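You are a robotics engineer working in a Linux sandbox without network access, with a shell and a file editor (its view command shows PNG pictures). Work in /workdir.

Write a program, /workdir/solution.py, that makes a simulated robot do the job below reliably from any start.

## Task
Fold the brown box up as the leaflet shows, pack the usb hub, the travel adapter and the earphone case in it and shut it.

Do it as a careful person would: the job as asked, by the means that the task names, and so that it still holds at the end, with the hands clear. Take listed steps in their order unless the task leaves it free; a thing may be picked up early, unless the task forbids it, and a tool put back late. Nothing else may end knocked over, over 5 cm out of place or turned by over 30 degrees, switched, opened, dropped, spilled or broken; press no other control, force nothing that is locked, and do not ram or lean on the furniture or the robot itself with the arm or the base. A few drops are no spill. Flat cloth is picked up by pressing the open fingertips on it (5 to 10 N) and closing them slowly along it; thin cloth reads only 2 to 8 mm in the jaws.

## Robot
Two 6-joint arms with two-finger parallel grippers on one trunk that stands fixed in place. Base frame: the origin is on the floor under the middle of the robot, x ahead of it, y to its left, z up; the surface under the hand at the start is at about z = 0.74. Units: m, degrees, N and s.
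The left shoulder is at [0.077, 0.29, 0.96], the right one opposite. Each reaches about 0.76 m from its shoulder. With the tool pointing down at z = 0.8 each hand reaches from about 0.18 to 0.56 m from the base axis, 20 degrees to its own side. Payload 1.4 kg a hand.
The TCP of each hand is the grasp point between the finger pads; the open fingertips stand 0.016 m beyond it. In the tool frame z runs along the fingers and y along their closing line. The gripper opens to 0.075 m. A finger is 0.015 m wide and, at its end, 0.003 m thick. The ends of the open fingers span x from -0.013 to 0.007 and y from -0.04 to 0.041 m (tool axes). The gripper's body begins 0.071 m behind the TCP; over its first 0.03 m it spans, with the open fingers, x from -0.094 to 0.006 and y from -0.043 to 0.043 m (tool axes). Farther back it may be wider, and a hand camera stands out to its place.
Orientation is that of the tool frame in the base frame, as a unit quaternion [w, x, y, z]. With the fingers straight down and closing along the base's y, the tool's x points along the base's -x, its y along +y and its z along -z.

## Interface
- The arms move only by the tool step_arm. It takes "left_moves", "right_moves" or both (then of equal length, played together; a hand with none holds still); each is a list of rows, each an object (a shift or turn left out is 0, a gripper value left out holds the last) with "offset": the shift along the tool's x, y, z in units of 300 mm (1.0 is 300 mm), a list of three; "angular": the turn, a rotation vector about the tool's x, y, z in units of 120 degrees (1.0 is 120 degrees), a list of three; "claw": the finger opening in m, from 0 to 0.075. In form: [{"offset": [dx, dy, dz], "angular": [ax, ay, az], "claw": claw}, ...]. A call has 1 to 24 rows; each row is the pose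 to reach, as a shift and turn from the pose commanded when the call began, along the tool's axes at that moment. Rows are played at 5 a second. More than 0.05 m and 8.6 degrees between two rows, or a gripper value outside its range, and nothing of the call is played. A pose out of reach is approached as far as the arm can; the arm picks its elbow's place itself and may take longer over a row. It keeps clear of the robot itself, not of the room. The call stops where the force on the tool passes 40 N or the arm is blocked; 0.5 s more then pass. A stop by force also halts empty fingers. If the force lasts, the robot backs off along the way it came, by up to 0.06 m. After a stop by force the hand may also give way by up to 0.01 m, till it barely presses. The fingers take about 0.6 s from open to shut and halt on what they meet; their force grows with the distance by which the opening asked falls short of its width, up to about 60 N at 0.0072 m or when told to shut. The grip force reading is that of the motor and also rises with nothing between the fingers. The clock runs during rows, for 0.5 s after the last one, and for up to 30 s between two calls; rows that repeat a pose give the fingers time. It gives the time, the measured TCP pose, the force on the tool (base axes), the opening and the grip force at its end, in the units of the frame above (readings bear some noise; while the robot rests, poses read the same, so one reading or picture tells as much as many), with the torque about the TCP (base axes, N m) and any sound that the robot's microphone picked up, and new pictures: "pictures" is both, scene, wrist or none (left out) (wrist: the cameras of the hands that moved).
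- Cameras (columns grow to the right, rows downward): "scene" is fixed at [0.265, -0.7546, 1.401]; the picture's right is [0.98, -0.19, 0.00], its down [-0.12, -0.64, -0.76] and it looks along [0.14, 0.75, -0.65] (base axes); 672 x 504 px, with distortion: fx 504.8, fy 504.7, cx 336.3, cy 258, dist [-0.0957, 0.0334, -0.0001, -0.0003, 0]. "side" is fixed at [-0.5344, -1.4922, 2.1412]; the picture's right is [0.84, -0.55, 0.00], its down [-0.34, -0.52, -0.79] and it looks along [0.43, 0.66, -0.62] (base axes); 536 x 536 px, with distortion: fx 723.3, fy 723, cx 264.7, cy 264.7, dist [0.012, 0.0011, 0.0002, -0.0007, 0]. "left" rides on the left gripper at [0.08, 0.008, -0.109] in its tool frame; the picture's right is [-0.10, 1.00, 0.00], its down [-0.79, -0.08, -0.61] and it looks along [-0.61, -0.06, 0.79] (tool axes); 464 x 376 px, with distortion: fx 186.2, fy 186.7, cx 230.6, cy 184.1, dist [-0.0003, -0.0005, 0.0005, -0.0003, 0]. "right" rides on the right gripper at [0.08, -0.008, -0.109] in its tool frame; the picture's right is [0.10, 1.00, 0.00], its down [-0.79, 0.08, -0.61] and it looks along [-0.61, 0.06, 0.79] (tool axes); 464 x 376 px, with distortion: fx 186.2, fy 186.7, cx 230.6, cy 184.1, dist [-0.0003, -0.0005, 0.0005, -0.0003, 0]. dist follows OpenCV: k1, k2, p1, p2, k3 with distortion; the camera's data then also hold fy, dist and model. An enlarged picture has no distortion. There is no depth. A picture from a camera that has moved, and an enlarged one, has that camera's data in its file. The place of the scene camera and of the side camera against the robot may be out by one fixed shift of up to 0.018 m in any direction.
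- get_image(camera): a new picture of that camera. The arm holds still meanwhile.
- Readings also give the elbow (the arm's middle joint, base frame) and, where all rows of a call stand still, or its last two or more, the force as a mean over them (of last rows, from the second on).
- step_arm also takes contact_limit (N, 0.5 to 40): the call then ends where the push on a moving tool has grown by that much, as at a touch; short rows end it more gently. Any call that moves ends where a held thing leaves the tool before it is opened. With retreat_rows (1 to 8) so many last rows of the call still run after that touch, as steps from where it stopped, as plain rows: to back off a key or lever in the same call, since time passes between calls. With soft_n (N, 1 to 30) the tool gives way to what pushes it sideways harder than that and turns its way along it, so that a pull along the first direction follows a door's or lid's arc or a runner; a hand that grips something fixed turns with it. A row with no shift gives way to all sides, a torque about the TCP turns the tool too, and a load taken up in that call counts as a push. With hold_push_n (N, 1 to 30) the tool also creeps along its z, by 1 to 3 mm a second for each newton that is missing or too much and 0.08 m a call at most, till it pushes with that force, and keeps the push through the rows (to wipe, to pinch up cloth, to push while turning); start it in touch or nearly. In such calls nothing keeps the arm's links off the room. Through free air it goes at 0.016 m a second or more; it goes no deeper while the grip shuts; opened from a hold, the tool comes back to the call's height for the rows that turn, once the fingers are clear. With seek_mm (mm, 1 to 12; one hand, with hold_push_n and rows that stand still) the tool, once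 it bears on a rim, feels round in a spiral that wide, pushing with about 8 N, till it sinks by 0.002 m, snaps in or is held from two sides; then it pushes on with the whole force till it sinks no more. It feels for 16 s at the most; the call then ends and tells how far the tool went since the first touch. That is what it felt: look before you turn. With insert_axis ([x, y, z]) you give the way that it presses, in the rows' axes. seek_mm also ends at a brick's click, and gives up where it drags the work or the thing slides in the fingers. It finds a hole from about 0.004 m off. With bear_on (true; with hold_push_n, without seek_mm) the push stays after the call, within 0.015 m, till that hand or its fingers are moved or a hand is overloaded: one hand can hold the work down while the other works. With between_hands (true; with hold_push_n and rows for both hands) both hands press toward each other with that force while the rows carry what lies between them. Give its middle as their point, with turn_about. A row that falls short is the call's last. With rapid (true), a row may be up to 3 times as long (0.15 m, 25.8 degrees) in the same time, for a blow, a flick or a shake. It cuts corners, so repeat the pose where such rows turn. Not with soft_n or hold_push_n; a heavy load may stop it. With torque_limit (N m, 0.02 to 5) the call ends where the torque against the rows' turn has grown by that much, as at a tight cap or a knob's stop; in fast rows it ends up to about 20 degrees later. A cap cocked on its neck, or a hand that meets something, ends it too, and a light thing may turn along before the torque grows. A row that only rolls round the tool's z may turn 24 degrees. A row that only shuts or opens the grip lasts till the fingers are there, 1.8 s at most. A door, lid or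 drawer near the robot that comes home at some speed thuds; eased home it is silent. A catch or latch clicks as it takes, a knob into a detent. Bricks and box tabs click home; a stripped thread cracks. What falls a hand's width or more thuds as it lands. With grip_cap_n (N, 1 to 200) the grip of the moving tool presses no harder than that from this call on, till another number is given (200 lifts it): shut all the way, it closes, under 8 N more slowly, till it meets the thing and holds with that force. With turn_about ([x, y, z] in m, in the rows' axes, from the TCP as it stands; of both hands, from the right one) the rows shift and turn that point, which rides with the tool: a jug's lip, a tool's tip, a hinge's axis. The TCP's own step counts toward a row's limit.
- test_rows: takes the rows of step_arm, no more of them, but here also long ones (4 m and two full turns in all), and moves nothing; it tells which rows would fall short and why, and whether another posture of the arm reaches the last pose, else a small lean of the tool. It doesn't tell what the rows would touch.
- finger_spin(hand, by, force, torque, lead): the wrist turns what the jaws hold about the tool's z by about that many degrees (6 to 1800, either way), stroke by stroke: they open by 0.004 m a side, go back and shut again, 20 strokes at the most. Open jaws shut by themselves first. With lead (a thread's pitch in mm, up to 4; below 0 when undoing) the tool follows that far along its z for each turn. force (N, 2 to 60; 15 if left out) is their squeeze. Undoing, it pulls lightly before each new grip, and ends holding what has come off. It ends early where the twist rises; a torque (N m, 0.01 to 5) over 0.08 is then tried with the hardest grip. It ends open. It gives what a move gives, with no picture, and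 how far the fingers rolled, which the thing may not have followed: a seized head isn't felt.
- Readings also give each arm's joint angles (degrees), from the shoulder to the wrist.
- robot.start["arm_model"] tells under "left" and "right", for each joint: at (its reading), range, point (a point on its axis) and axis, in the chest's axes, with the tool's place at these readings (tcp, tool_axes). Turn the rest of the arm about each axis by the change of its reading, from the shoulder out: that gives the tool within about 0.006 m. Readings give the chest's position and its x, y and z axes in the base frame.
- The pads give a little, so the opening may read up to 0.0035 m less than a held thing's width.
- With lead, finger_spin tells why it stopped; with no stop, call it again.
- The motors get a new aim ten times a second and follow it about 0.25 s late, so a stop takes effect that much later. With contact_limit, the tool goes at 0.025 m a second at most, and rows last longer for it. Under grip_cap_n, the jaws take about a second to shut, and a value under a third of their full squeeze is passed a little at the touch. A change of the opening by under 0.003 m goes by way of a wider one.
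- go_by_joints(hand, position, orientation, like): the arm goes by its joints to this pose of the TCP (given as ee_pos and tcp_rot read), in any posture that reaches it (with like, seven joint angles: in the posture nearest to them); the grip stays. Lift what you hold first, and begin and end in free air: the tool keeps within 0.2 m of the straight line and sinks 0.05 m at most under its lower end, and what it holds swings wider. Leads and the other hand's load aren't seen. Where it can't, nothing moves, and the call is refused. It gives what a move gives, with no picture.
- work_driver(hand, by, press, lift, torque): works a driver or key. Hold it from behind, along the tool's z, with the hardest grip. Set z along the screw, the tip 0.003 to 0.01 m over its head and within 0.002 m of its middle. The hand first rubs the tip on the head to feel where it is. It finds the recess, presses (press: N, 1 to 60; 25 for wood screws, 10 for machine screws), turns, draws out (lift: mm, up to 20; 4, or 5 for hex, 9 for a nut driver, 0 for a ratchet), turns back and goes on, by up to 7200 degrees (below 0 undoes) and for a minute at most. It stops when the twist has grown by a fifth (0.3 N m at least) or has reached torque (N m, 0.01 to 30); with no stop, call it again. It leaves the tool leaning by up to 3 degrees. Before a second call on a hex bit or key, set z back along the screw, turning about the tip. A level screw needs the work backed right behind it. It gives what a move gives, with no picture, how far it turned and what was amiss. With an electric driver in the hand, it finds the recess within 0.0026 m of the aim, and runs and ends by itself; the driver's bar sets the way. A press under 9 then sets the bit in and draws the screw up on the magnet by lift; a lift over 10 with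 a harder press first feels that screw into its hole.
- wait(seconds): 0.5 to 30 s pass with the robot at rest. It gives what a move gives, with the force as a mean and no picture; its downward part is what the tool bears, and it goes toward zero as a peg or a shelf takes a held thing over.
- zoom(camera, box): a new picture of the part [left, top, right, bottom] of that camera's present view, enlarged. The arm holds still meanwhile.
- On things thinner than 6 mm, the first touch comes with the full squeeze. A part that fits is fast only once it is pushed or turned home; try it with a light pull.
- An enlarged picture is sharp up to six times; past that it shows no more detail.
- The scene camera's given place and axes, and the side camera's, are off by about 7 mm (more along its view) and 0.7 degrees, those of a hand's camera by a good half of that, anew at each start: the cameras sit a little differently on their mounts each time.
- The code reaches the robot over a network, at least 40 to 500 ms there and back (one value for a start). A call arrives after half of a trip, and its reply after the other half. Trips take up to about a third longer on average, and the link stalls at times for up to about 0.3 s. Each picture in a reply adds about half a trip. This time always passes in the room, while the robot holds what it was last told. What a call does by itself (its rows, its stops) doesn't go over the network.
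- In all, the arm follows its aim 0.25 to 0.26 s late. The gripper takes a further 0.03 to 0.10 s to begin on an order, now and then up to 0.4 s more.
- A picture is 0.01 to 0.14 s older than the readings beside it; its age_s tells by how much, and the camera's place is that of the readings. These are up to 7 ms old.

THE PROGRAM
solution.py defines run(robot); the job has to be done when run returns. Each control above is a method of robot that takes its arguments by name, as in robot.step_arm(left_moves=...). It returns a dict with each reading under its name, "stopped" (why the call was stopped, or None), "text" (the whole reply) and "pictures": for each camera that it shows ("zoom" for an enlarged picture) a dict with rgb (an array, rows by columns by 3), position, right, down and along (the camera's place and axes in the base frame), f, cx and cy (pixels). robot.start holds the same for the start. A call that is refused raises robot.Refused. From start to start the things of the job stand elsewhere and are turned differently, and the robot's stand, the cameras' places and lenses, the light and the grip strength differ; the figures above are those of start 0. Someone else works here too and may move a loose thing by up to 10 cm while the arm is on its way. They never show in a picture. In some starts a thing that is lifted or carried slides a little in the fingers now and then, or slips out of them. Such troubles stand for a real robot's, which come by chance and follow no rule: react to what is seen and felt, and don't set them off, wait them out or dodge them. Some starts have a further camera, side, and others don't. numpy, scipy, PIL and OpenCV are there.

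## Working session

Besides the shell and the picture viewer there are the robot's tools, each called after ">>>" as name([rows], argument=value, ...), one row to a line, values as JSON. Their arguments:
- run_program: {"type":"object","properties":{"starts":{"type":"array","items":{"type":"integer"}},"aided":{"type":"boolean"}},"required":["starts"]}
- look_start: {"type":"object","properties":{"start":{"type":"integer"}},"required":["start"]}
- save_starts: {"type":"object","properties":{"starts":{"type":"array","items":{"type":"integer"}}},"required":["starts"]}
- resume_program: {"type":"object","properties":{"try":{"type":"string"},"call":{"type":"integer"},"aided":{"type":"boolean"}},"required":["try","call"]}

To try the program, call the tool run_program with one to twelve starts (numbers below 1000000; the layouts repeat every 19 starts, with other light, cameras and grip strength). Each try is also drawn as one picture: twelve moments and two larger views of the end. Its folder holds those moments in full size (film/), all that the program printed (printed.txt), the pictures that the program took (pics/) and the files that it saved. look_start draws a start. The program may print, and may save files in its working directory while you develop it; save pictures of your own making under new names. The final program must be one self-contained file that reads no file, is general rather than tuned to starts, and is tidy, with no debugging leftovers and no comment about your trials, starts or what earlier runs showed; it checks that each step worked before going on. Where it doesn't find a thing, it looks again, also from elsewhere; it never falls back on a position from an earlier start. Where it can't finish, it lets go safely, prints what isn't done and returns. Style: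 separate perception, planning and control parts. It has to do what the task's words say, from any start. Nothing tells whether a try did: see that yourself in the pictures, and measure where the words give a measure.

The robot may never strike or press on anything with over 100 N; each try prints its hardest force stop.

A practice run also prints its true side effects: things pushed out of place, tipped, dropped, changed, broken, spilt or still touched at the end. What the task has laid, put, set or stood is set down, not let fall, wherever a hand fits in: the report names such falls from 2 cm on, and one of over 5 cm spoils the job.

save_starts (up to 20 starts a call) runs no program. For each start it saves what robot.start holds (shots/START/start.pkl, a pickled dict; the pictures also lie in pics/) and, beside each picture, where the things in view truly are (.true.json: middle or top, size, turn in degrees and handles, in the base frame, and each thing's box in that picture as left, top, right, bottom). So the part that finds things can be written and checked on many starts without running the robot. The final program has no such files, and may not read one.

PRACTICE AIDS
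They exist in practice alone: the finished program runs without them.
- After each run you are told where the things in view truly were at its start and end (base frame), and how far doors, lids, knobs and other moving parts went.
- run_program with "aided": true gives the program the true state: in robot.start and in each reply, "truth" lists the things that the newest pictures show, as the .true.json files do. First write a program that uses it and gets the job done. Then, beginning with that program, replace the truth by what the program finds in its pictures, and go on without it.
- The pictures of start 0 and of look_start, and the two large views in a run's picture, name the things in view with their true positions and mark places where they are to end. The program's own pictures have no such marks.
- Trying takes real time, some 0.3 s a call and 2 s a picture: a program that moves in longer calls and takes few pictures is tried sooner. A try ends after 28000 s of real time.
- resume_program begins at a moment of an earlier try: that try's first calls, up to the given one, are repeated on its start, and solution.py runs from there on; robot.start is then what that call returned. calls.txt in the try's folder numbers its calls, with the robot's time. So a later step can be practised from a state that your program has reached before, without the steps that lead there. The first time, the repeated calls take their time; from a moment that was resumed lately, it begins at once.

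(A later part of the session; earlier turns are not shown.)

```bash
cd /workdir; cat src/g_fold.py; cat dev/harness.py; cat dev/rep.py
```

```text
class Folder(Worker):
    """The single folds."""

    def bite(self, hand, crease, R, behind, down, inward):
        """One finger pins the card behind the crease; the other takes the flat panel's edge and levers it up.

        Gives how far behind the crease the finger was, and whether the edge stayed in the jaws."""
        arms, c = self.arms, crease
        wide = min(75, c.length + behind + 7)
        flat, roll, span, held = -np.degrees(3 / wide), 32, None, False

        def jaws(angle, width, z=2):
            return self.pose(np.r_[(c.point - behind * c.out)[:2], z] + c.along(angle) * width / 2, c.turn(angle) @ R)

        def load(angle, width, force, outer=0.0, pull=0.0):
            lever = c.along(angle) * width / 2
            return self.push(-UP * force * (1 - outer) - c.out * pull, -lever) + self.push(-UP * force * outer, lever)
        arms.follow({hand: jaws(flat, wide, 14)}, claw={hand: wide * MM}, grip_cap_n=200)
        try:
            arms.follow({hand: [jaws(flat, wide, 3), (jaws(flat, wide), load(0, wide, 5, 0.5)),
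                                (jaws(flat, wide), load(0, wide, down, 0.25))]}, 0.004)
            arms.follow({hand: [(jaws(flat, wide - 8), load(0, wide, down, 0.25, inward))]},
                        claw={hand: (c.length - 14) * MM}, rest=6, grip_cap_n=13)
            span = arms.width(hand) / MM
            arms.follow({hand: [(jaws(a, span - a / 12), load(a, span, down, -0.06, inward))
                                for a in np.linspace(2, roll, 7)]}, turn=2.6, rest=0, carrying=True)
            held = arms.width(hand) > (c.length - 5) * MM and arms.reply[hand + "_gripper_force"] > 2
            if held:
                arms.wait(2)
            arms.follow({hand: [(jaws(roll, span), load(roll, span, down)), (jaws(roll, wide), load(roll, wide, down / 2))]},
                        0.008, 5, claw={hand: wide * MM})
        except Trouble as trouble:
            held = None if "force" in str(trouble) else False
        arms.follow({hand: [jaws(flat if span is None else roll, wide), jaws(flat, wide, 24)]}, 0.008, claw={hand: wide * MM})
        arms.follow({hand: jaws(flat, wide, 60)}, 0.03, rest=2)
        return span and span - c.length, held

    def prise(self, hand, crease, R, least, inward=3):
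        """Bite at a flat panel till its edge stands off the table by this angle."""
        behind, down, home = 13, 22, self.box.state[:3].copy()
        for _ in range(9):
            wide = min(75, crease.length + 20)
            if np.abs((self.box.state[:3] - home) / (0.014, 0.02, 6)).max() > 1:
                self.place_box(home)
            self.stand_by(OTHER[hand])
            above = np.r_[(crease.point + crease.out * (wide / 2 - 13))[:2], 60]
            if self.arms.aim(hand).gap(self.pose(above, R))[0] > 0.02 or self.arms.width(hand) < 0.04:
                self.look_from(hand, above, R, wide * MM)
            if self.box.angle(crease.name) >= least:
                return
            was, held = self.bite(hand, crease, R, behind, down, inward)
            self.box.expect(crease.name, max(self.box.angle(crease.name), 18 if held else 8), 9)
            self.look(hand)
            if held is None:
                down = max(17, down - 2)
            elif not held and was is not None and was > -8:
                behind = np.clip(behind + np.clip(8.5 - was, -2.5, 2.5), 7, 17)
        raise Trouble("the %s doesn't come off the table" % crease.name)

    def sweep(self, hand, crease, R, top):
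        """The outer finger of the open jaws carries a raised panel over to this angle. Gives the angle that it felt."""
        arms, c, gap, radius, start = self.arms, crease, 45, crease.length - 11, self.box.angle(crease.name)
        inward = -R[:, 1] * np.sign(R[:, 1] @ c.out) * gap / 2

        def at(point, force):
            return self.pose(point + inward, R), self.push(force, -inward)

        def edge(angle):
            return np.maximum(c.point + c.along(angle) * c.length - c.face(angle) * 1.5 - UP * 13, (-1e3, -1e3, 0))

        def onto(angle):
            return c.point + c.along(angle) * radius - c.face(angle) * np.interp(angle, (90, 180), (1.5, 3.5))
        first = start if start > 40 else 0
        self.travel({hand: at(edge(first) + c.out * 10 + UP * 8, 0 * UP)[0]}, gap * MM)
        if not first:
            arms.follow({hand: [at(edge(0) + c.out * 9, 0 * UP), at(edge(0) + c.out * 7, -UP), at(edge(0), -UP - c.out),
                                at(edge(0), -UP - c.out * 5)]}, 0.004)
        if first < 70:
            arms.follow({hand: [at(edge(a), c.face(a) * c.moment(a - first) / c.length
                                   - c.along(a) * np.interp(a, (45, 75), (4, 0)))
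                                for a in np.arange(max(first, 14), 76, 5)]}, 0.008, rest=0)
        angle, bias = max(90, first + 15), np.zeros(3)
        for _ in range(16):
            force = c.face(angle) * c.moment(angle) / radius * np.clip((angle - first) / 45, 0, 1)
            arms.follow({hand: [at(onto(angle), force + bias)]}, 0.005)
            miss = self.finger(hand, c.out) - onto(angle)
            felt = angle + np.degrees(np.arctan2(miss @ c.face(angle), radius + miss @ c.along(angle)))
            if felt > top - 2:
                break
            bias += c.face(angle) * (angle == top) - 0.15 * miss
            bias *= min(1, 13 / np.linalg.norm(bias))
            angle = min(top, max(angle, felt + 16))
        arms.wait(4)
        arms.follow({hand: [at(onto(angle), force * 0.7)]
                     + [at(onto(a) + c.out * 2, 0 * UP) for a in np.linspace(angle - 20, 0.55 * angle, 5)]}, 0.012)
        return felt

    def fold(self, hand, crease, R, least, top, holder, view):
        """Fold a panel past its place, at first to the angle top, till it stays at least at this angle."""
        for _ in range(5):
            self.look_from(hand, (*crease.point[:2], 75), R, 0.045)
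            self.hold(OTHER[hand], *holder)
            felt = self.sweep(hand, crease, R, top)
            self.box.expect(crease.name, sprung(felt), 25)
            self.look_from(hand, view, R, 0.045)
            angle = self.box.angle(crease.name)
            if angle >= least:
                return
            if angle < 15:
                break
            if angle > 40:
                top = min(165, felt + (least + 2 - angle) / KEPT)
        raise Trouble("the %s doesn't stay up" % crease.name)

    def clamp(self, hand, k):
        """Pinch a side from above and hold it upright."""
        angle = self.box.angle(END[k] + " side")
        R = ry(k * (90 - angle)) @ rx(-38 * SIDE[hand]) @ rz(-90 * SIDE[hand]) @ DOWN
        pose = self.pose((k * (81.5 + 30 * np.cos(np.radians(angle))), 48 * SIDE[hand], 33), R)
        self.travel({hand: pose}, 0.034)
        self.arms.settle(hand)
        self.arms.grip(hand, 0.0, rows=6, grip_cap_n=25)
        if self.arms.width(hand) < 0.0008:
            raise Trouble("the jaws missed the side")
        self.arms.follow({hand: [(pose, self.push(-10 * UP))]})

    def swing_ear(self, hand, k, name, top):
        """The shut fingers push an ear of an upright side round, into the box."""
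        end, start = SIDE[hand], min(self.box.angle(name), 40) - 4
        c = Crease(name, (k * 81.5, end * 83.3, 13), (0, end, 0), 58, 46, (-k, 0, 0))

        def way(angle, off):
            R = (ry(-k * np.interp(angle, (60, 130), (0, 5))) @ rx(-end * np.interp(angle, (60, 130), (15, 27)))
                 @ rz(60 * end) @ DOWN)
            n = c.face(angle)
            return self.pose(c.point + c.along(angle) * 42 - n * (off + 6.5 * abs(n @ R[:, 0]) + 2 * abs(n @ R[:, 1])), R)
        self.travel({hand: way(start - 8, 13.5).shifted(0.06 * UP)})
        self.look(hand)
        self.arms.follow({hand: way(start - 8, 13.5)})
        self.arms.follow({hand: [(way(a, 1.5), self.push(c.face(a) * c.moment(a) / 42))
                                 for a in np.linspace(start, top, 12)]}, 0.012)
        self.arms.wait(4)
        self.arms.follow({hand: [way(a, 13.5) for a in np.linspace(top, 85, 5)]}, 0.012)
        self.box.expect(name, sprung(top), 30)

    def wall_finger(self, y, z, lean, gap=0, force=(0, 0)):
        """The left hand with its inner finger at this place in the box's middle plane."""
        R = rx(-lean) @ DOWN
        half = R[:, 1] * gap / 2
        return self.pose(vec(0, y, z) + half, R), self.push((0, *force), -half)

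    def roll_wall(self):
        """Raise the front wall from its end, turn the inner wall over the ears and pinch the two together."""
        arms, at, bias = self.arms, self.wall_finger, np.zeros(2)
        flat = self.box.angle("front wall") < 20
        self.travel({"left": (at(207, 14, 30) if flat else at(190, 45, 30))[0]})
        self.box.either(FRONT_SPRUNG, FRONT_FLAT, FRONT_LOCKED)
        if flat:
            arms.follow({"left": [at(203, 2, 30), at(190, 2, 30, 0, (-1, 0)), at(188, 3, 30, 0, (-3, 0))]}, 0.005)
            arms.follow({"left": [at(183, 18, 30, 0, (-3, 0.3)), at(172, 36, 30, 0, (-2, 0.5)),
                                  at(152, 52, 30, 0, (-1.5, 0.5)), at(120, 60, 30, 0, (-1.5, 0.5))]}, 0.006)
        else:
            arms.follow({"left": [at(152, 52, 30, 0, (-1, 0)), at(120, 60, 30, 0, (-1.5, 0.5))]}, 0.006)
        arms.follow({"left": [at(120, 61, 32, 48, (-1.5, 0))]}, 0.01, claw={"left": 0.048})
        arms.follow({"left": [at(104, 70, 32, 48, (-1.5, 0)), at(88, 72, 32, 48, (-1.5, -0.5))]}, 0.006)
        for y, z, lean, gap, force in [(76, 69, 30, 48, (-1.5, -0.5)), (65, 64, 27, 48, (-1.5, -1)),
                                       (58, 57, 22, 48, (-1.5, -1.5)), (56, 51, 18, 47, (-1, -2)),
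                                       (56, 45, 14, 45, (-1, -2.5)), (60, 36, 9, 40, (-1, -3)), (67, 28, 3, 30, (-1, -3))]:
            arms.follow({"left": [at(y, z, lean, gap, bias + force)]}, 0.004, 3, claw={"left": gap * MM})
            miss = self.finger("left", (0, -1, 0))[1:] - (y, z)
            bias = vec(bias[0] - 0.15 * miss[0], np.clip(bias[1] - 0.3 * miss[1], -4, 2))
        arms.follow({"left": [at(72, 23, 0, 22, (0, -3))]}, 0.006, claw={"left": 0.02}, rest=2)
        arms.follow({"left": [at(78, 21, 0, 10, (0, -4))]}, 0.006, claw={"left": 0.0}, grip_cap_n=200, rest=10)
        if not 0.005 < arms.width("left") < 0.014:
            raise Trouble("the front wall isn't rolled in")

    def click_wall(self):
        """While the left jaws keep the rolled wall together, the right hand presses its tabs home."""
        arms, R = self.arms, rx(45) @ rz(-45) @ DOWN

        def loose(y, z, gap, turn):
            lean = ry(turn) @ DOWN
            return self.pose(vec(0, y, z) + lean[:, 1] * gap / 2, lean)
        arms.grip("left", 0.013)
        arms.follow({"left": loose(76, 26, 13, 20)}, turn=3)
        arms.follow({"left": loose(78, 26, 10, 20)}, claw={"left": 0.0095}, rest=4)
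        self.travel({"right": self.pose((-62, 0, 80), R)})
        y = self.finger("left")[1] + 6
        arms.follow({"right": self.pose((-62, y, 68), R)})
        for force in (14, 19, 23, 26):
            if arms.clicks >= 2:
                break
            try:
                arms.follow({"right": [(self.pose((-62, y, 52), R), self.push(-force * UP))]}, 0.004, rest=4)
            except Trouble:
                continue
        arms.follow({"right": [self.pose(p, R) for p in ((-62, y, 54), (-62, y, 70), (-62, 0, 90))]}, 0.012)
        arms.grip("left", 0.03)
        arms.follow({"left": [loose(83, 42, 0, 20), loose(83, 62, 0, 10), loose(83, 90, 0, 0)]}, 0.015, rest=2)

    def raise_back(self):
        """Pull the lid up by its near wing, so that the back wall's crease yields and the lid's doesn't."""
        arms, x = self.arms, -77.2 - 31 * np.cos(np.radians(self.box.angle("near wing")))

        def turned(angle):
            return rx(np.interp(angle, (20, 70), (12, -1))) @ rz(90) @ DOWN

        def at(angle, pull):
            point = lid_point(angle, angle * 0.1, 133, 29, x - angle / 25)
            out = unit(point - (x, -86.5, 0))
            return (self.pose(point, turned(angle)),
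                    self.push(out * pull + vec(0, out[2], -out[1]) * crease_moment(167, angle) / 170))
        start = self.box.angle("back wall"), self.box.angle("lid")
        self.look_from("right", lid_point(*start, 133, 75, x), turned(start[0]), 0.026)
        self.hold("left", (-20, 5, 3), rx(-43) @ rz(-90) @ DOWN, 14)
        arms.follow({"right": self.pose(lid_point(*start, 133, 29, x), turned(start[0]))})
        arms.grip("right", 0.0, rows=6, grip_cap_n=12)
        if arms.width("right") < 0.0008:
            raise Trouble("the jaws missed the wing")
        self.box.either(LID_RAISED, ({"back wall": 8, "lid": 0}, 8))
        arms.follow({"right": [at(a, 2.5) for a in np.linspace(start[0] + 10, 83, 7)]}, 0.015, carrying=True)
        arms.wait(3)
        arms.follow({"right": [at(a, 1) for a in (65, 45)]}, 0.015)
        arms.grip("right", 0.02, grip_cap_n=200)
        tip = arms.aim("right")
        arms.follow({"right": tip.shifted(-0.05 * tip.R[:, 2] + 0.02 * self.box.frame.R[:, 1])})

    def close_lid(self):
        """The right hand brings the lid over from behind; the left one holds the box, then tucks the flap in."""
        arms, steep, mild = self.arms, rx(-57) @ DOWN, rx(-24) @ DOWN

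        def left(pull):
            return self.pose((0, 83, 52), steep), self.push((0, -pull, -16))

        def right(wall, lid, along, more=0.0, forward=0.0):
            a = np.radians(wall + lid)
            force = vec(0, np.sin(a), np.cos(a)) * (max(crease_moment(155, lid), 64) / along + more)
            return (self.pose(lid_point(wall, lid, along), rx(np.interp(lid, (0, 60), (50, 30))) @ DOWN),
                    self.push(force + (0, forward, 0)))

        def tuck(y, force):
            return self.pose((0, y, 63), mild), self.push((0, *force))

        def lid_angle():
            _, y, z = self.finger("right")
            return 90 - np.degrees(np.arctan2(z - 52.4, y + 86.5))
        self.look_from("left", (0, 100, 95), rx(-40) @ DOWN)
        self.hold("left", (0, 83, 53), steep, 16)
        behind = rx(50) @ DOWN
        self.travel({"right": self.pose((0, -345, 150), behind)})
        arms.follow({"right": self.pose((0, -320, 40), behind)}, 0.03)
        self.box.either(LID_SPRUNG, LID_AJAR, LID_SHUT)
        arms.follow({"right": [(self.pose((0, -200, 36), behind), self.push((0, 1, 0))), right(50, 0, 40)],
                     "left": [left(2)]}, 0.012)
        arms.follow({"right": [right(65, 0, 40), right(80, 5, 40), right(88, 12, 40)], "left": [left(3)]}, 0.008)
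        arms.follow({"right": [right(89, a, 40, 0, 0.5) for a in (30, 45, 55)], "left": [left(2)]}, 0.004)
        arms.follow({"right": [right(89, 60, 60, 0, 1), right(89, 64, 85, 0, 1.5), right(89, 64, 80)]}, 0.005)
        arms.follow({"left": [self.pose(p, steep) for p in ((0, 83, 54), (0, 90, 62), (0, 125, 64))]
                     + [self.pose((0, 125, 63), mild)]}, 0.012)
        arms.follow({"right": [right(89, 73, 80)]}, 0.004)
        arms.follow({"left": [tuck(102, (0, 0)), tuck(86, (-2, 0))],
                     "right": [right(89, 73, 80), right(89, 72, 80, 0.5, 1)]}, 0.005)
        arms.follow({"left": [tuck(72, (-3.5, 0))], "right": [right(88, 71, 80, 1, 1.5)]}, 0.004)
        for more in (3, 5, 7):
            arms.follow({"right": [right(88, 82, 80, more, 1.5)], "left": [tuck(72, (-3.5, 1))]}, 0.004, rest=3)
            if lid_angle() > 79.5:
                break
        arms.follow({"left": [self.pose((0, 100, 68), mild)], "right": [right(89, 84, 80, 3, 0.5)]}, 0.008)
        for more in (3, 6, 9):
            arms.follow({"right": [right(89, 90, 80, more)]}, 0.004, rest=4)
            if lid_angle() > 88.5:
                break
        arms.follow({h: [arms.aim(h), arms.aim(h).shifted(0.008 * UP), arms.aim(h).shifted(0.07 * UP)] for h in HANDS})
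import sol,pickle,time,traceback,copy,os
from sol import *
np.set_printoptions(precision=1,suppress=True,linewidth=250)
SHORT={'near side':'Ns','far side':'Fs','near front ear':'Nfe','far front ear':'Ffe','near back ear':'Nbe','far back ear':'Fbe','front wall':'fw','wall top':'top','inner wall':'in','back wall':'bw','lid':'lid','near wing':'Nw','far wing':'Fw','flap':'flap'}
def tname(k): return 'brown box '+k.replace('near','right').replace('far','left').replace('wing','lid wing').replace('flap','lid flap')
class Spy:
    def __init__(s,robot):
        s._r=robot; s.start=robot.start; s.Refused=robot.Refused; s.n=0; s.truth={}; s.fresh=set(); s.clock=0; s.f=open('log.txt','w'); s.note(robot.start)
    def log(s,*a): print('[%d %.0f]'%(s.n,s.clock),*a,file=s.f,flush=True)
    def note(s,r):
        s.clock=r.get('clock',s.clock)
        if r.get('truth'): s.fresh=set()
        for t in r.get('truth',[]): s.truth[t['name']]=t; s.fresh.add(t['name'])
        for l in r['text'].split('\n'):
            if not l.startswith(('left_','right_','chest','clock','left joints','right joints','stops so','a new pic','taken')) and 'of its own' not in l and l.strip(): s.log('  MSG',l[:170])
    def __getattr__(s,k):
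        def f(**a):
            try: r=getattr(s._r,k)(**a)
            except s.Refused as e: s.log('  REFUSED',k,e); raise
            s.n+=1; s.note(r); return r
        return f
def boxline(job):
    b=job.box; r=job.robot; t=r.truth.get('brown box'); o='%.0f %.0f %.1f'%(b.state[0]*1000,b.state[1]*1000,b.state[2])
    if t: o+=' (%.0f %.0f %.0f)'%(t['centre'][0]*1000,t['centre'][1]*1000,t['yaw']%360-180)
    for k,v in SHORT.items():
        tr=r.truth[tname(k)]['now'] if tname(k) in r.fresh else None; key=(round(b.angle(k)/2),tr and round(tr/2))
        if (abs(b.angle(k))>2 or abs(tr or 0)>2) and job.said.get(k)!=key: o+=' %s=%.0f'%(v,b.angle(k))+('' if tr is None else '(%.0f)'%tr)
        job.said[k]=key
    return o
class Logged(Job):
    def picture(s,hand):
        p=Job.picture(s,hand); s.pics.append(dict(n=s.robot.n,hand=hand,q=p.joints,w=s.arms.width(hand),box=copy.deepcopy(s.box),items=[(i.state,i.foot) for i in s.items],errors=p.model.errors.copy(),truth={k:s.robot.truth[k] for k in s.robot.fresh})); return p
    def look(s,hand):
        Job.look(s,hand); s.robot.log(' look',hand[0],boxline(s),'a%d/%.2f'%FIT[-1])
    def bite(s,*a):
        r=Job.bite(s,*a); s.robot.log(' bite',a[1].name,'behind %.1f'%a[3],r); return r
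    def sweep(s,*a):
        r=Job.sweep(s,*a); s.robot.log(' sweep',a[1].name,'top %.0f felt %.0f'%(a[3],r)); return r
    def drag(s,goal): s.robot.log(' drag',goal*[1000,1000,1]); Job.drag(s,goal)
    def let_go(s): s.robot.log(' LET GO',' <- '.join(l.strip().split('\n')[0].split(',',1)[-1] for l in traceback.format_exc().split('File')[::-1][:4]),traceback.format_exc().strip().split('\n')[-1][:120]); Job.let_go(s)
    def find(s,item): s.robot.log(' FIND',item.name); Job.find(s,item)
    def itemline(s,i):
        t=s.robot.truth.get(i.name); return '%s %s'%(i.name[:3],i.state*[1000,1000,1])+(' (%.0f %.0f %.0f z%.0f)'%(t['centre'][0]*1000,t['centre'][1]*1000,t['yaw'],t['centre'][2]*1000-740) if t else '')
    def move_item(s,item,m):
        g=m.grasp; R=(item.frame*g.pose).R
        s.robot.log(' move',s.itemline(item),g.hand[0],'head %.0f lean %.0f open %.0f'%(heading(R),np.degrees(np.arccos(-R[2,2])),g.opening*1000),'to',m.goal*[1000,1000,1])
        Job.move_item(s,item,m); s.robot.log('  now',s.itemline(item))
FIT=[(0,0)]; _fit=sol.fit_box
def fit_spy(*a):
    r=_fit(*a); FIT.append(r[3:]); return r
sol.fit_box=fit_spy
def loadjob(f):
    job=pickle.load(open(f,'rb'))
    for m in job.arms.model.values(): m.upright=m.chain(np.zeros(6))
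    for b in (job.box,job.planner and job.planner.ready):
        if b and not hasattr(b,'cases'): b.cases=()
    return job
def save(job,name):
    r=job.robot; job.robot=job.arms.robot=None; job.n=r.n
    pickle.dump(job,open(name,'wb')); job.robot=job.arms.robot=r
def drive(robot,last=99,resume=None,extra=None):
    r=Spy(robot); t0=time.time()
    if resume:
        job=loadjob(resume); job.robot=job.arms.robot=r; r.n=job.n; job.arms.reply=robot.start if 'left_ee_pos' in robot.start else job.arms.reply
    else:
        job=Logged(r); job.said={}; job.pics=[]; job.next=0
    if extra: extra(job)
    steps=job.steps()
    try:
        while job.next<min(last,len(steps)):
            name,step=steps[job.next]; r.log('STEP',job.next,name,'real %.0f cpu %.0f'%(time.time()-t0,time.process_time()))
            job.attempt(step); job.next+=1
            if job.next==1: r.log(' station',job.station*1000,boxline(job),*[job.itemline(i) for i in job.items])
            save(job,'at_%d.pkl'%r.n)
        r.log('END real %.0f'%(time.time()-t0)); print('ok',r.n)
    except Exception as e:
        r.log('FAILED',traceback.format_exc()[-900:]); print('FAILED',name,repr(e)[:100])
        try: Job.let_go(job)
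        except Exception: pass
    save(job,'end.pkl'); return job
def trace(job,names,cams=('left',)):
    """picture + truth after every follow inside these methods"""
    a=job.arms; r=job.robot; follow=a.follow
    def f(ways,*x,**k):
        try: follow(ways,*x,**k)
        finally:
            st=[s.name for s in traceback.extract_stack()]
            if set(names)&set(st) and 'travel' not in st[-2:-1]:
                for c in cams: r.get_image(camera=c)
                t=r.truth['brown box']; o=''
                for h in HANDS:
                    if a.aim(h).p[2]<.9:
                        B=job.box.frame.inv(); o+=' %s %s e%s F%s w%.0f'%(h[0],(B*a.tip(h)).p*1000,(B.R@(a.tip(h).p-a.aim(h).p))*1000,np.round(B.R@a.force[h][:3]).astype(int),a.width(h)*1000)
                r.log('  T',o,'box %.0f %.0f %.0f z%.0f'%(t['centre'][0]*1000,t['centre'][1]*1000,t['yaw']%360-180,t['centre'][2]*1000-741),*['%s=%.0f'%(SHORT[k],r.truth[tname(k)]['now']) for k in job.watch if tname(k) in r.fresh])
    a.follow=f
    def undo(): del a.follow
    return undo
"""compact report of a batch: python rep.py 092 [-v]"""
import sys,glob,re
for d in sorted(glob.glob('/workdir/runs/%s_start*'%sys.argv[1]),key=lambda d:int(d.split('start')[1])):
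    try: L=open(d+'/log.txt').read().split('\n')
    except OSError: print(d,'no log'); continue
    steps=[]; cur=None; notes=[]
    for l in L:
        m=re.match(r'\[(\d+) (\d+)\] +(.*)',l)
        if not m: continue
        n,t,s=m.groups(); w=s.split()
        if w[0]=='STEP': cur=[w[1],'']; steps.append(cur)
        elif w[0]=='bite': cur[1]+='B' if 'True' in s else 'x' if 'None)' in s else 'b'
        elif w[0] in('sweep','drag','move','FIND'): cur[1]+={'sweep':'s','drag':'d','move':'m','FIND':'F'}[w[0]]
        elif w[0]=='LET': cur[1]+='!'; notes.append('%s@%s %s'%(cur[0],n,' '.join(re.findall(r'in (\w+)',s)[:4])+': '+s.split('Trouble:')[-1][-200:][:70]))
        elif w[0]=='MSG' and 'click' in s: cur[1]+='c'*s.count('click')
        elif w[0]=='MSG' and 'left the tool' not in s and 'passed its limit' not in s: notes.append('%s@%s %s'%(cur[0],n,s[4:80]))
        elif w[0]=='FAILED': notes.append('FAILED '+[x for x in L if x.strip()][-1][:100])
    print(d.split('/')[-1],'t',t,'n',n,'END' if any('] END' in l for l in L) else '...',' '.join(a+b for a,b in steps if b),'| last',steps[-1][0])
    for x in notes[:(99 if '-v' in sys.argv else 7)]: print('     ',x)
```

```bash
cd /workdir; cat src/c_see.py
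```

```text
# ---------------------------------------------------------------- perception

def finger_solids(opening):
    """The gripper's fingers and body as convex lumps in the tool frame."""
    finger = [(x, opening * 500 + y, z) for x, ys, z in [(8, (0, 3), 17), (-8, (0, 3), 17), (10, (0, 27), -39),
                                                         (-102, (0, 18), -39), (12, (0, 27), -62)] for y in ys]
    body = [(x, y, z) for x, wide, z in [(-5, 60, -50), (-102, 60, -50), (-5, 60, -90), (30, 25, -130)]
            for y in (-wide, wide)]
    return [np.array(finger) * MM, np.array(finger) * (1, -1, 1) * MM, np.array(body) * MM]


class Picture:
    """A picture of a hand camera, sorted by colour. The gripper's grey and the table's blue give the white."""

    def __init__(self, shot, hand, joints, opening, model):
        self.hand, self.joints, self.model, self.patches = hand, joints, model, {}
        self.focal, self.centre = vec(shot["f"], shot.get("fy", shot["f"])), vec(shot["cx"], shot["cy"])
        lens = np.array([[self.focal[0], 0, self.centre[0]], [0, self.focal[1], self.centre[1]], [0, 0, 1]])
        self.rgb = cv2.undistort(shot["rgb"], lens, np.array(shot.get("dist", np.zeros(5)), float))
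        self.shape = self.rgb.shape[:2]
        self.clear = cv2.erode(1 - self.draw(finger_solids(opening), model.mount), np.ones((9, 9)), borderValue=0) > 0
        soft = np.log(cv2.GaussianBlur(self.rgb.astype(np.float32), (0, 0), 1.0) + 2)
        warm, green = soft[..., 0] - soft[..., 2], soft[..., 1] - (soft[..., 0] + soft[..., 2]) / 2
        lit = self.clear & (soft.mean(-1) > np.log(15))
        u, v = self.centre.astype(int)
        grey = np.median(warm[v + 115:v + 180, u - 35:u + 35])
        blue = lit & (warm < grey - 0.2)
        if blue.sum() < 2000:
            warm, green = warm - grey + 0.35, green - 0.07
        else:
            warm, green = warm - np.median(warm[blue]), green - np.median(green[blue])
        plain = lit & (np.abs(green) < 0.16)
        light = cv2.GaussianBlur(self.rgb.mean(-1, dtype=np.float32), (0, 0), 0.7)
        self.lines = light < 0.72 * cv2.morphologyEx(light, cv2.MORPH_CLOSE, np.ones((9, 9)))
        self.masks = {"table": plain & (warm < 0.17), "grey": plain & (warm >= 0.17) & (warm < 0.53),
                      "card": plain & (warm >= 0.53) & (warm < 1.2), "orange": lit & (warm > 1.25),
                      "green": lit & (green > 0.22) & (warm < 0.6)}

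    @property
    def camera(self):
        return self.model.camera(self.joints)

    def pixels(self, points, camera):
        local = (points - camera.p) @ camera.R
        return local[..., :2] / np.maximum(local[..., 2:], 1e-3) * self.focal + self.centre

    def ground(self, pixels, height=0.0):
        """Where the rays through these pixels meet the level at that height over the table."""
        camera = self.camera
        rays = np.c_[(np.atleast_2d(pixels) - self.centre) / self.focal, np.ones(len(np.atleast_2d(pixels)))] @ camera.R.T
        return camera.p + rays * ((TABLE_Z + height - camera.p[2]) / np.minimum(rays[:, 2], -1e-3))[:, None]

    def draw(self, solids, camera, scale=1.0):
        """The silhouette of convex solids."""
        mask = np.zeros([int(n * scale) for n in self.shape], np.uint8)
        for solid in solids:
            depth = (solid - camera.p) @ camera.R[:, 2] - 0.02
            if depth.max() <= 0:
                continue
            if depth.min() <= 0:
                a, b, da, db = solid[depth > 0, None], solid[depth <= 0], depth[depth > 0, None], depth[depth <= 0]
                solid = np.vstack([a[:, 0], (a + (b - a) * (da / (da - db))[..., None]).reshape(-1, 3)])
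            corners = np.round(((self.pixels(solid, camera) + 0.5) * scale - 0.5) * 8).astype(np.int32)
            cv2.fillConvexPoly(mask, cv2.convexHull(corners), 1, shift=3)
        return mask

    def filled(self, colour):
        """The patches of a colour without thin fringes and without small holes."""
        if colour not in self.patches:
            mask = self.masks[colour].view(np.uint8)
            if colour == "grey":
                card = cv2.morphologyEx(self.masks["card"].view(np.uint8), cv2.MORPH_OPEN, np.ones((3, 3)))
                mask = mask & (1 - cv2.dilate(card, np.ones((3, 3))))
            rims, nesting = cv2.findContours(cv2.morphologyEx(mask, cv2.MORPH_OPEN, np.ones((3, 3))),
                                             cv2.RETR_CCOMP, cv2.CHAIN_APPROX_SIMPLE)
            holes = [r for i, r in enumerate(rims) if nesting[0, i, 3] >= 0 and cv2.contourArea(r) < 500]
            mask = cv2.drawContours(mask.copy(), holes, -1, 1, cv2.FILLED)
            self.patches[colour] = cv2.morphologyEx(mask, cv2.MORPH_CLOSE, np.ones((5, 5)))
        return self.patches[colour]

    def votes(self, colour, against, scale):
        """For each pixel, what speaks for and against its belonging to a thing of that colour."""
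        mine = self.masks[colour] if colour == "card" else self.filled(colour)
        votes = np.where(mine, 1, -sum(self.masks[c] for c in against).astype(np.float32))
        return cv2.resize(votes, [int(n * scale) for n in self.shape[::-1]], interpolation=cv2.INTER_AREA) / scale ** 2


def sample(image, pixels):
    pixels = np.clip(pixels, -1e4, 1e4).astype(np.float32)
    return cv2.remap(image, pixels[..., 0], pixels[..., 1], cv2.INTER_LINEAR)


def climb(score, start, steps, least):
    """Pattern search for the best score; each step is halved till it is below its least."""
    best, value, steps = np.array(start, float), score(start), np.array(steps, float)
    for _ in range(40):
        moving = np.flatnonzero(steps >= least)
        if not len(moving):
            break
        before = value
        for i in moving:
            for sign in (1, -1):
                trial = best.copy()
                trial[i] += sign * steps[i]
                got = score(trial)
                if got > value:
                    best, value = trial, got
                    break
        if value == before:
            steps /= 2
    return best, value


def overlap(thing, pictures, colour, against, scale):
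    """A function that tells how well the thing, in a given state, covers its colour in these pictures."""
    views = [(p, p.camera, p.votes(colour, against, scale)) for p in pictures]

    def score(state):
        solids = thing.solids(state)
        return sum(float(np.vdot(votes, p.draw(solids, camera, scale))) for p, camera, votes in views)
    return score


def search_box(box, pictures, reach, turn):
    """Put the box where its silhouette matches best, within that shift and turn of its present place."""
    score = overlap(box, pictures, "card", ["table", "grey"], 0.25)
    shifts, flat = np.arange(-reach, reach + 1e-6, 0.05), np.zeros(len(CREASES))
    seeds = [box.state + np.r_[x, y, yaw, flat] for x in shifts[np.abs(shifts) < 0.13] for y in shifts
             for yaw in np.arange(-turn, turn + 1, 20)]
    tops = sorted(seeds, key=score)[-3:]
    box.state = max((climb(score, s, np.r_[0.02, 0.02, 8, flat], np.r_[0.002, 0.002, 0.8, flat + 1]) for s in tops),
                    key=lambda found: found[1])[0]


def card_outline(picture, poses, camera):
    """Points of the panels' rims that lie on the silhouette: place, way out in the picture and panel."""
    rims = np.concatenate([poses[n](p.rim) for n, p in PANELS.items()], 1)
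    ways = np.concatenate([p.ways @ poses[n].R.T for n, p in PANELS.items()])
    owner = np.concatenate([np.full(len(p.ways), i) for i, p in enumerate(PANELS.values())])
    mask = picture.draw([poses[n](p.corners) for n, p in PANELS.items()], camera, 3)
    at = picture.pixels(rims, camera)
    along = picture.pixels(rims[0] + ways * MM, camera) - at[0]
    length = np.linalg.norm(along, axis=1)
    usable = (length > 0.2) & ((rims[0] - camera.p) @ camera.R[:, 2] > 0.04)
    found, rows = [], np.arange(len(ways))
    for sign in (1, -1):
        out = sign * along[:, ::-1] * (1, -1) / (length[:, None] + 1e-9)
        face = (((at[1] - at[0]) * out).sum(1) > 0).astype(int)
        beyond = at[face, rows][:, None] + out[:, None] * vec(0.9, 2.5, 4.5)[:, None]
        keep = usable & ~sample(mask, beyond * 3 + 1).any(1) & sample(picture.clear.view(np.uint8), beyond).all(1)
        found.append((rims[face, rows][keep], out[keep], owner[keep]))
    return [np.concatenate(part) for part in zip(*found)]


def card_edges(picture, at, out, radius):
    """How far along each way out the card gives way to the table (pixels), whether it does, and whether that is in view."""
    steps, side = np.arange(-radius - 4, radius + 4.1, 0.5), 8
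    line = at[:, None] + out[:, None] * steps[:, None]
    card, table = (sample(picture.masks[c].astype(np.float32), line) for c in ("card", "table"))
    colour = sample(cv2.GaussianBlur(picture.rgb.astype(np.float32), (0, 0), 0.6), line)
    warm = np.log((colour[..., 0] + 2) / (colour[..., 2] + 2))
    seen = (card + table > 0.5)[:, [len(steps) // 2 - side, len(steps) // 2 + side]].all(1)
    fits = (card[:, :-2 * side] > 0.5) & (table[:, 2 * side:] > 0.5)
    drop = (warm[:, side - 2:-side - 2] - warm[:, side + 2:2 - side]) * (1 - 0.4 * np.abs(steps[side:-side]) / radius)
    first = np.where(fits, drop, 0).argmax(1)
    rows = np.arange(len(at))
    run = colour[rows[:, None], first[:, None] + np.arange(2 * side + 1)]
    inner = run[:, :3].sum(1)
    blue = run[..., 2] - run[..., 0] * (inner[:, 2:] + 1) / (inner[:, :1] + 1)
    share = np.clip(blue / np.maximum(blue[:, -4:].mean(1, keepdims=True), 1), -0.2, 1.2)
    return steps[first + 2 * side] + 0.25 - 0.5 * share.sum(1), fits[rows, first] & (drop[rows, first] > 0.12), seen


def fit_box(box, picture, camera, camera_doubt, radii):
    """Fit the box's state and the camera to the card's edges.

    Gives the state, the camera, their joint covariance, the edges that agree and their share of those expected."""
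    state, n = box.state.copy(), len(box.state)
    prior = np.zeros((n + 6, n + 6))
    prior[:n, :n], prior[n:, n:] = np.linalg.inv(box.cov), np.diag(np.repeat(camera_doubt, 3) ** -2.0)
    moved, first, information, agree, share = np.zeros(n + 6), camera, prior, 0, 0.0
    for radius in radii:
        poses = box.poses(state)
        points, out, owner = card_outline(picture, poses, camera)
        if len(points) < 10:
            break
        at = picture.pixels(points, camera)
        miss, ok, seen = card_edges(picture, at, out, radius)
        pull = np.stack([((picture.pixels(points + 1e-5 * e, camera) - at) * out).sum(1) / 1e-5 for e in np.eye(3)], 1)
        J = np.zeros((len(points), n + 6))
        J[:, :2], J[:, 2] = pull[:, :2], np.radians(np.cross(points - poses[None].p, pull)[:, 2])
        for i, name in enumerate(PANELS):
            mine = owner == i
            while mine.any() and name:
                panel = PANELS[name]
                if name in CREASES:
                    torque = np.cross(points[mine] - poses[name](panel.hinge), pull[mine])
                    J[mine, 3 + CREASES.index(name)] = np.radians(torque @ (poses[name].R @ panel.axis))
                name = panel.parent
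        J[:, n:n + 3], J[:, n + 3:] = -pull, -np.cross(points - camera.p, pull)
        step = np.zeros(n + 6)
        for _ in range(4):
            weight = ok / (1 + ((miss - J @ step) / max(0.6, radius / 4)) ** 2) / max(1.0, radius / 3) ** 2
            information = prior + J.T @ (J * weight[:, None])
            step = np.linalg.solve(information, J.T @ (weight * miss) - prior @ moved)
        moved += step
        state, camera = box.state + moved[:n], Pose(first.p + moved[n:n + 3], rot(moved[n + 3:]) @ first.R)
        agree = int((ok & (np.abs(miss - J @ step) < 1.2)).sum())
        share = agree / max((ok | seen).sum(), len(points) / 2)
    return state, camera, np.linalg.inv(information), agree, share


def track_box(box, picture):
    """Bring what is known of the box up to date from a picture. False if the box isn't made out in it."""
    cover, cases, still = overlap(box, [picture], "card", ["table"], 0.5), box.cases, np.zeros(len(CREASES))

    def match(case):
        box.either(case)
        return climb(cover, box.state, np.r_[0.006, 0.006, 2, still], np.r_[0.003, 0.003, 1, still + 1])[1]
    if cases:
        box.either(max(cases, key=match))
    before = box.state.copy()
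    spread = np.sqrt(np.diag(box.cov))
    doubtful = spread > np.r_[0, 0, 0, still + 4]

    def score(state):
        return cover(state) - 25 * (((state - before) / spread) ** 2).sum()
    for lost in (False, True):
        if lost:
            search_box(box, [picture], 0.1, 20)
            before[:3], kept = box.state[:3], before[:3].copy()
        state = before.copy()
        for _ in range(2):
            for i in np.flatnonzero(doubtful[3:]) + 3:
                trials = np.tile(state, (25, 1))
                trials[:, i] = np.clip(before[i] + np.linspace(-3, 3, 25) * spread[i], -25, 130)
                state = max(trials, key=score)
            state = climb(score, state, doubtful * np.r_[0.004, 0.004, 1.5, still + 3], np.r_[0.002, 0.002, 0.7, still + 1.5])[0]
        box.state = state
        state, _, cov, agree, share = fit_box(box, picture, picture.camera, (0.001, 0.005), (8, 5, 3, 2, 2))
        if agree >= 30 and share >= 0.5:
            box.state, box.cov = state, cov[:len(state), :len(state)]
            return True
        box.state = before.copy()
    box.state[:3] = kept
    if cases:
        box.either(*cases)
    return False


def sight_blank(picture, guess, lost):
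    """Where the camera is against the flat blank, with the weights of that; None if the blank isn't made out."""
    box = Box(*guess)
    search_box(box, [picture], 0.3 if lost else 0, 40 if lost else 0)
    _, camera, cov, agree, share = fit_box(box, picture, picture.camera, (0.02, 0.1), (16, 12, 8, 5, 3, 2, 2))
    if agree < 40 or share < 0.5:
        return None
    turn = np.kron(np.eye(2), box.frame.R.T)
    cov = 0.16 * turn @ cov[-6:, -6:] @ turn.T + np.diag(np.repeat([0.0003, 0.001], 3) ** 2)
    return box.frame.inv() * camera, np.linalg.cholesky(np.linalg.inv(cov)).T, box.state[:3]


class Calibration:
    """Learns the errors of both arms from their cameras' sights of the flat blank."""

    def __init__(self, models):
        self.models, self.sights, self.places = models, [], []

    def misfit(self, sight, errors, place):
        hand, joints, seen, weights, _ = sight
        camera = on_table(*place).inv() * self.models[hand].camera(joints, errors)
        return weights @ np.r_[seen.p - camera.p, rotvec(seen.R @ camera.R.T)]

    def solve(self, rounds):
        n = len(ArmModel.PRIOR)
        scale = np.r_[ArmModel.PRIOR, ArmModel.PRIOR, np.tile([1, 1, 100], len(self.places))]
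        for _ in range(rounds):
            x = np.concatenate([self.models[h].errors for h in HANDS] + self.places)
            A = np.diag(1 / scale ** 2)
            b = -A @ np.where(np.arange(len(x)) < 2 * n, x, 0)
            misses = [self.misfit(s, self.models[s[0]].errors, self.places[s[4]]) for s in self.sights]
            usual = max(12.0, 2 * np.median([m @ m for m in misses]))
            for sight, miss in zip(self.sights, misses):
                mine = np.r_[HANDS.index(sight[0]) * n + np.arange(n), 2 * n + 3 * sight[4] + np.arange(3)]
                J = np.stack([(self.misfit(sight, *np.split(x[mine] + 1e-6 * e, [n])) - miss) / 1e-6
                              for e in np.eye(n + 3)], 1)
                trust = 1 / (1 + miss @ miss / usual) if len(self.sights) > 6 and rounds > 2 else 1
                A[np.ix_(mine, mine)] += trust * J.T @ J
                b[mine] -= trust * J.T @ miss
            x += np.linalg.solve(A, b)
            self.models["left"].errors, self.models["right"].errors = x[:n], x[n:2 * n]
            self.places = list(x[2 * n:].reshape(-1, 3))

    def learn(self, pictures, guess=None):
        """Add pictures of the blank lying at one place. Gives that place, if both hands have seen it."""
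        epoch, seen = len(self.places), {h: 0 for h in HANDS}
        for picture in sorted(pictures, key=lambda p: -p.masks["card"].sum()):
            hand, known = picture.hand, len(self.places) > epoch
            lost = guess is None and not seen[hand]
            found = sight_blank(picture, self.places[epoch] if known else (0.37, 0.05, 0) if lost else guess, lost)
            if found:
                self.places += [] if known else [found[2]]
                self.sights.append((hand, picture.joints, *found[:2], epoch))
                seen[hand] += 1
                if seen[hand] < 3 and not epoch:
                    self.solve(2)
        if not any(seen.values()):
            return None
        self.solve(4)
        return self.places[epoch] if all(seen.values()) else None


def find_item(item, pictures, floor, near=None):
    """Fit the item to the patches of its colour; floor(x, y) tells what it stands on. True if it is there."""
    against = [c for c in ("table", "card", "grey", "orange", "green") if c != item.colour]
    seeds = []
    for picture in pictures:
        patches = cv2.morphologyEx(picture.filled(item.colour), cv2.MORPH_OPEN, np.ones((5, 5)))
        _, _, stats, middles = cv2.connectedComponentsWithStats(patches)
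        for area, middle in zip(stats[1:, cv2.CC_STAT_AREA], middles[1:]):
            spot = picture.ground(middle, item.shape[:, 2].mean())[0]
            size = area * ((spot - picture.camera.p) @ picture.camera.R[:, 2] / picture.focal[0] / MM) ** 2
            if (0.2 < size / item.size[0] / item.size[1] < 4 and 0.15 < spot[0] < 0.72 and abs(spot[1]) < 0.58
                    and (near is None or np.linalg.norm(spot[:2] - near[:2]) < 0.16)
                    and all(np.linalg.norm(spot[:2] - s) > 0.025 for s in seeds)):
                seeds.append(spot[:2])
    score, found, foot = overlap(item, pictures, item.colour, against, 0.5), [], item.foot
    for seed in seeds:
        item.foot = floor(*seed)
        state = max((np.r_[seed, yaw] for yaw in range(0, 180, 30)), key=score)
        state = climb(score, state, (0.008, 0.008, 12), (0.003, 0.003, 4))[0]
        found.append((likeness(item, state, pictures), state))
    if not found or max(f[0] for f in found) < 0.5:
        item.foot = foot
        return False
    state = max(found, key=lambda f: f[0])[1]
    item.foot = floor(*state[:2])
    score = overlap(item, pictures, item.colour, against, 1)
    item.state = max((climb(score, state + (0, 0, turn), (0.002, 0.002, 10), (0.0004, 0.0004, 1))
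                      for turn in (0, 60, 120)), key=lambda fit: fit[1])[0]
    return True


def confirm_item(item, pictures):
    """Refit the item close to where it was. False if it isn't seen there."""
    against = [c for c in ("table", "card", "grey", "orange", "green") if c != item.colour]
    state = climb(overlap(item, pictures, item.colour, against, 1), item.state, (0.003, 0.003, 4), (0.0004, 0.0004, 1))[0]
    if likeness(item, state, pictures) < 0.55:
        return False
    item.state = state
    return True


def likeness(item, state, pictures):
    """The share of the item's colour within its silhouette, less that round about it. The hub has blue ports."""
    inside, around, ports = np.zeros((3, 2))
    for picture in pictures:
        body, mine = picture.draw(item.solids(state), picture.camera), picture.filled(item.colour) > 0
        width = 2 * int(np.sqrt(body.sum()) / 6) + 7
        ring = cv2.dilate(body, np.ones((width, width))) > cv2.dilate(body, np.ones((5, 5)))
        for total, part, has in ((inside, body > 0, mine), (around, ring, mine),
                                 (ports, body > 0, mine & picture.masks["table"])):
            total += (part & picture.clear & has).sum(), (part & picture.clear).sum()
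    blank = max(0.0, 0.3 - 10 * ports[0] / (ports[1] + 1)) if item.colour == "grey" else 0
    return inside[0] / (inside[1] + 30) - around[0] / (around[1] + 1) - blank


class TableMap:
    """Where the table is bare, as a grid over x and y."""

    CELL, CORNER, SHAPE = 0.0025, vec(0.1, -0.7), (300, 560)

    def __init__(self):
        self.points = np.dstack([np.indices(self.SHAPE).transpose(1, 2, 0) * self.CELL + self.CORNER,
                                 np.full(self.SHAPE, TABLE_Z)])
        self.bare, self.other = np.zeros(self.SHAPE), np.zeros(self.SHAPE)

    def add(self, picture, things):
        """Count in a picture. What the known things cover in it tells nothing; the places under them are bare."""
        camera = picture.camera
        covered = cv2.dilate(picture.draw([s for t in things for s in t.solids()], camera), np.ones((9, 9))) > 0
        table = picture.masks["table"] & ~(cv2.dilate(picture.lines.view(np.uint8), np.ones((3, 3))) > 0)
        at, rays = picture.pixels(self.points, camera), self.points - camera.p
        weight = (rays @ camera.R[:, 2] > 0.03) * np.abs(rays[..., 2]) / np.linalg.norm(rays, axis=-1) ** 3
        self.bare += weight * sample((table & ~covered).astype(np.float32), at)
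        self.other += weight * sample((picture.clear & ~table & ~covered).astype(np.float32), at)

    def cells(self, points):
        index = np.round((np.asarray(points)[..., :2] - self.CORNER) / self.CELL).astype(int)
        return tuple(np.moveaxis(np.clip(index, 0, np.array(self.SHAPE) - 1), -1, 0))

    def cover(self, solids):
        mask = np.zeros(self.SHAPE, np.uint8)
        for solid in solids:
            corners = np.round((solid[:, 1::-1] - self.CORNER[::-1]) / self.CELL * 8).astype(np.int32)
            cv2.fillConvexPoly(mask, cv2.convexHull(corners), 1, shift=3)
        return mask

    def finish(self, things):
        under = cv2.dilate(self.cover([s for t in things for s in t.solids()]), np.ones((17, 17))) > 0
        taken = ~np.where(self.bare + self.other > 0.5, self.bare > 0.6 * self.other, under)
        _, labels, stats, _ = cv2.connectedComponentsWithStats(taken.view(np.uint8))
        self.free = ~taken | (stats[labels, cv2.CC_STAT_AREA] < 150)
        depth = cv2.distanceTransform((~self.free).view(np.uint8), cv2.DIST_L2, 3) * self.CELL
        self.heights = np.where(self.free, 0, np.minimum(0.015 + 2 * depth, 0.3)).astype(np.float32)
        self.heights[self.points[..., 0] < 0.5] = np.minimum(self.heights, 0.03)[self.points[..., 0] < 0.5]
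```

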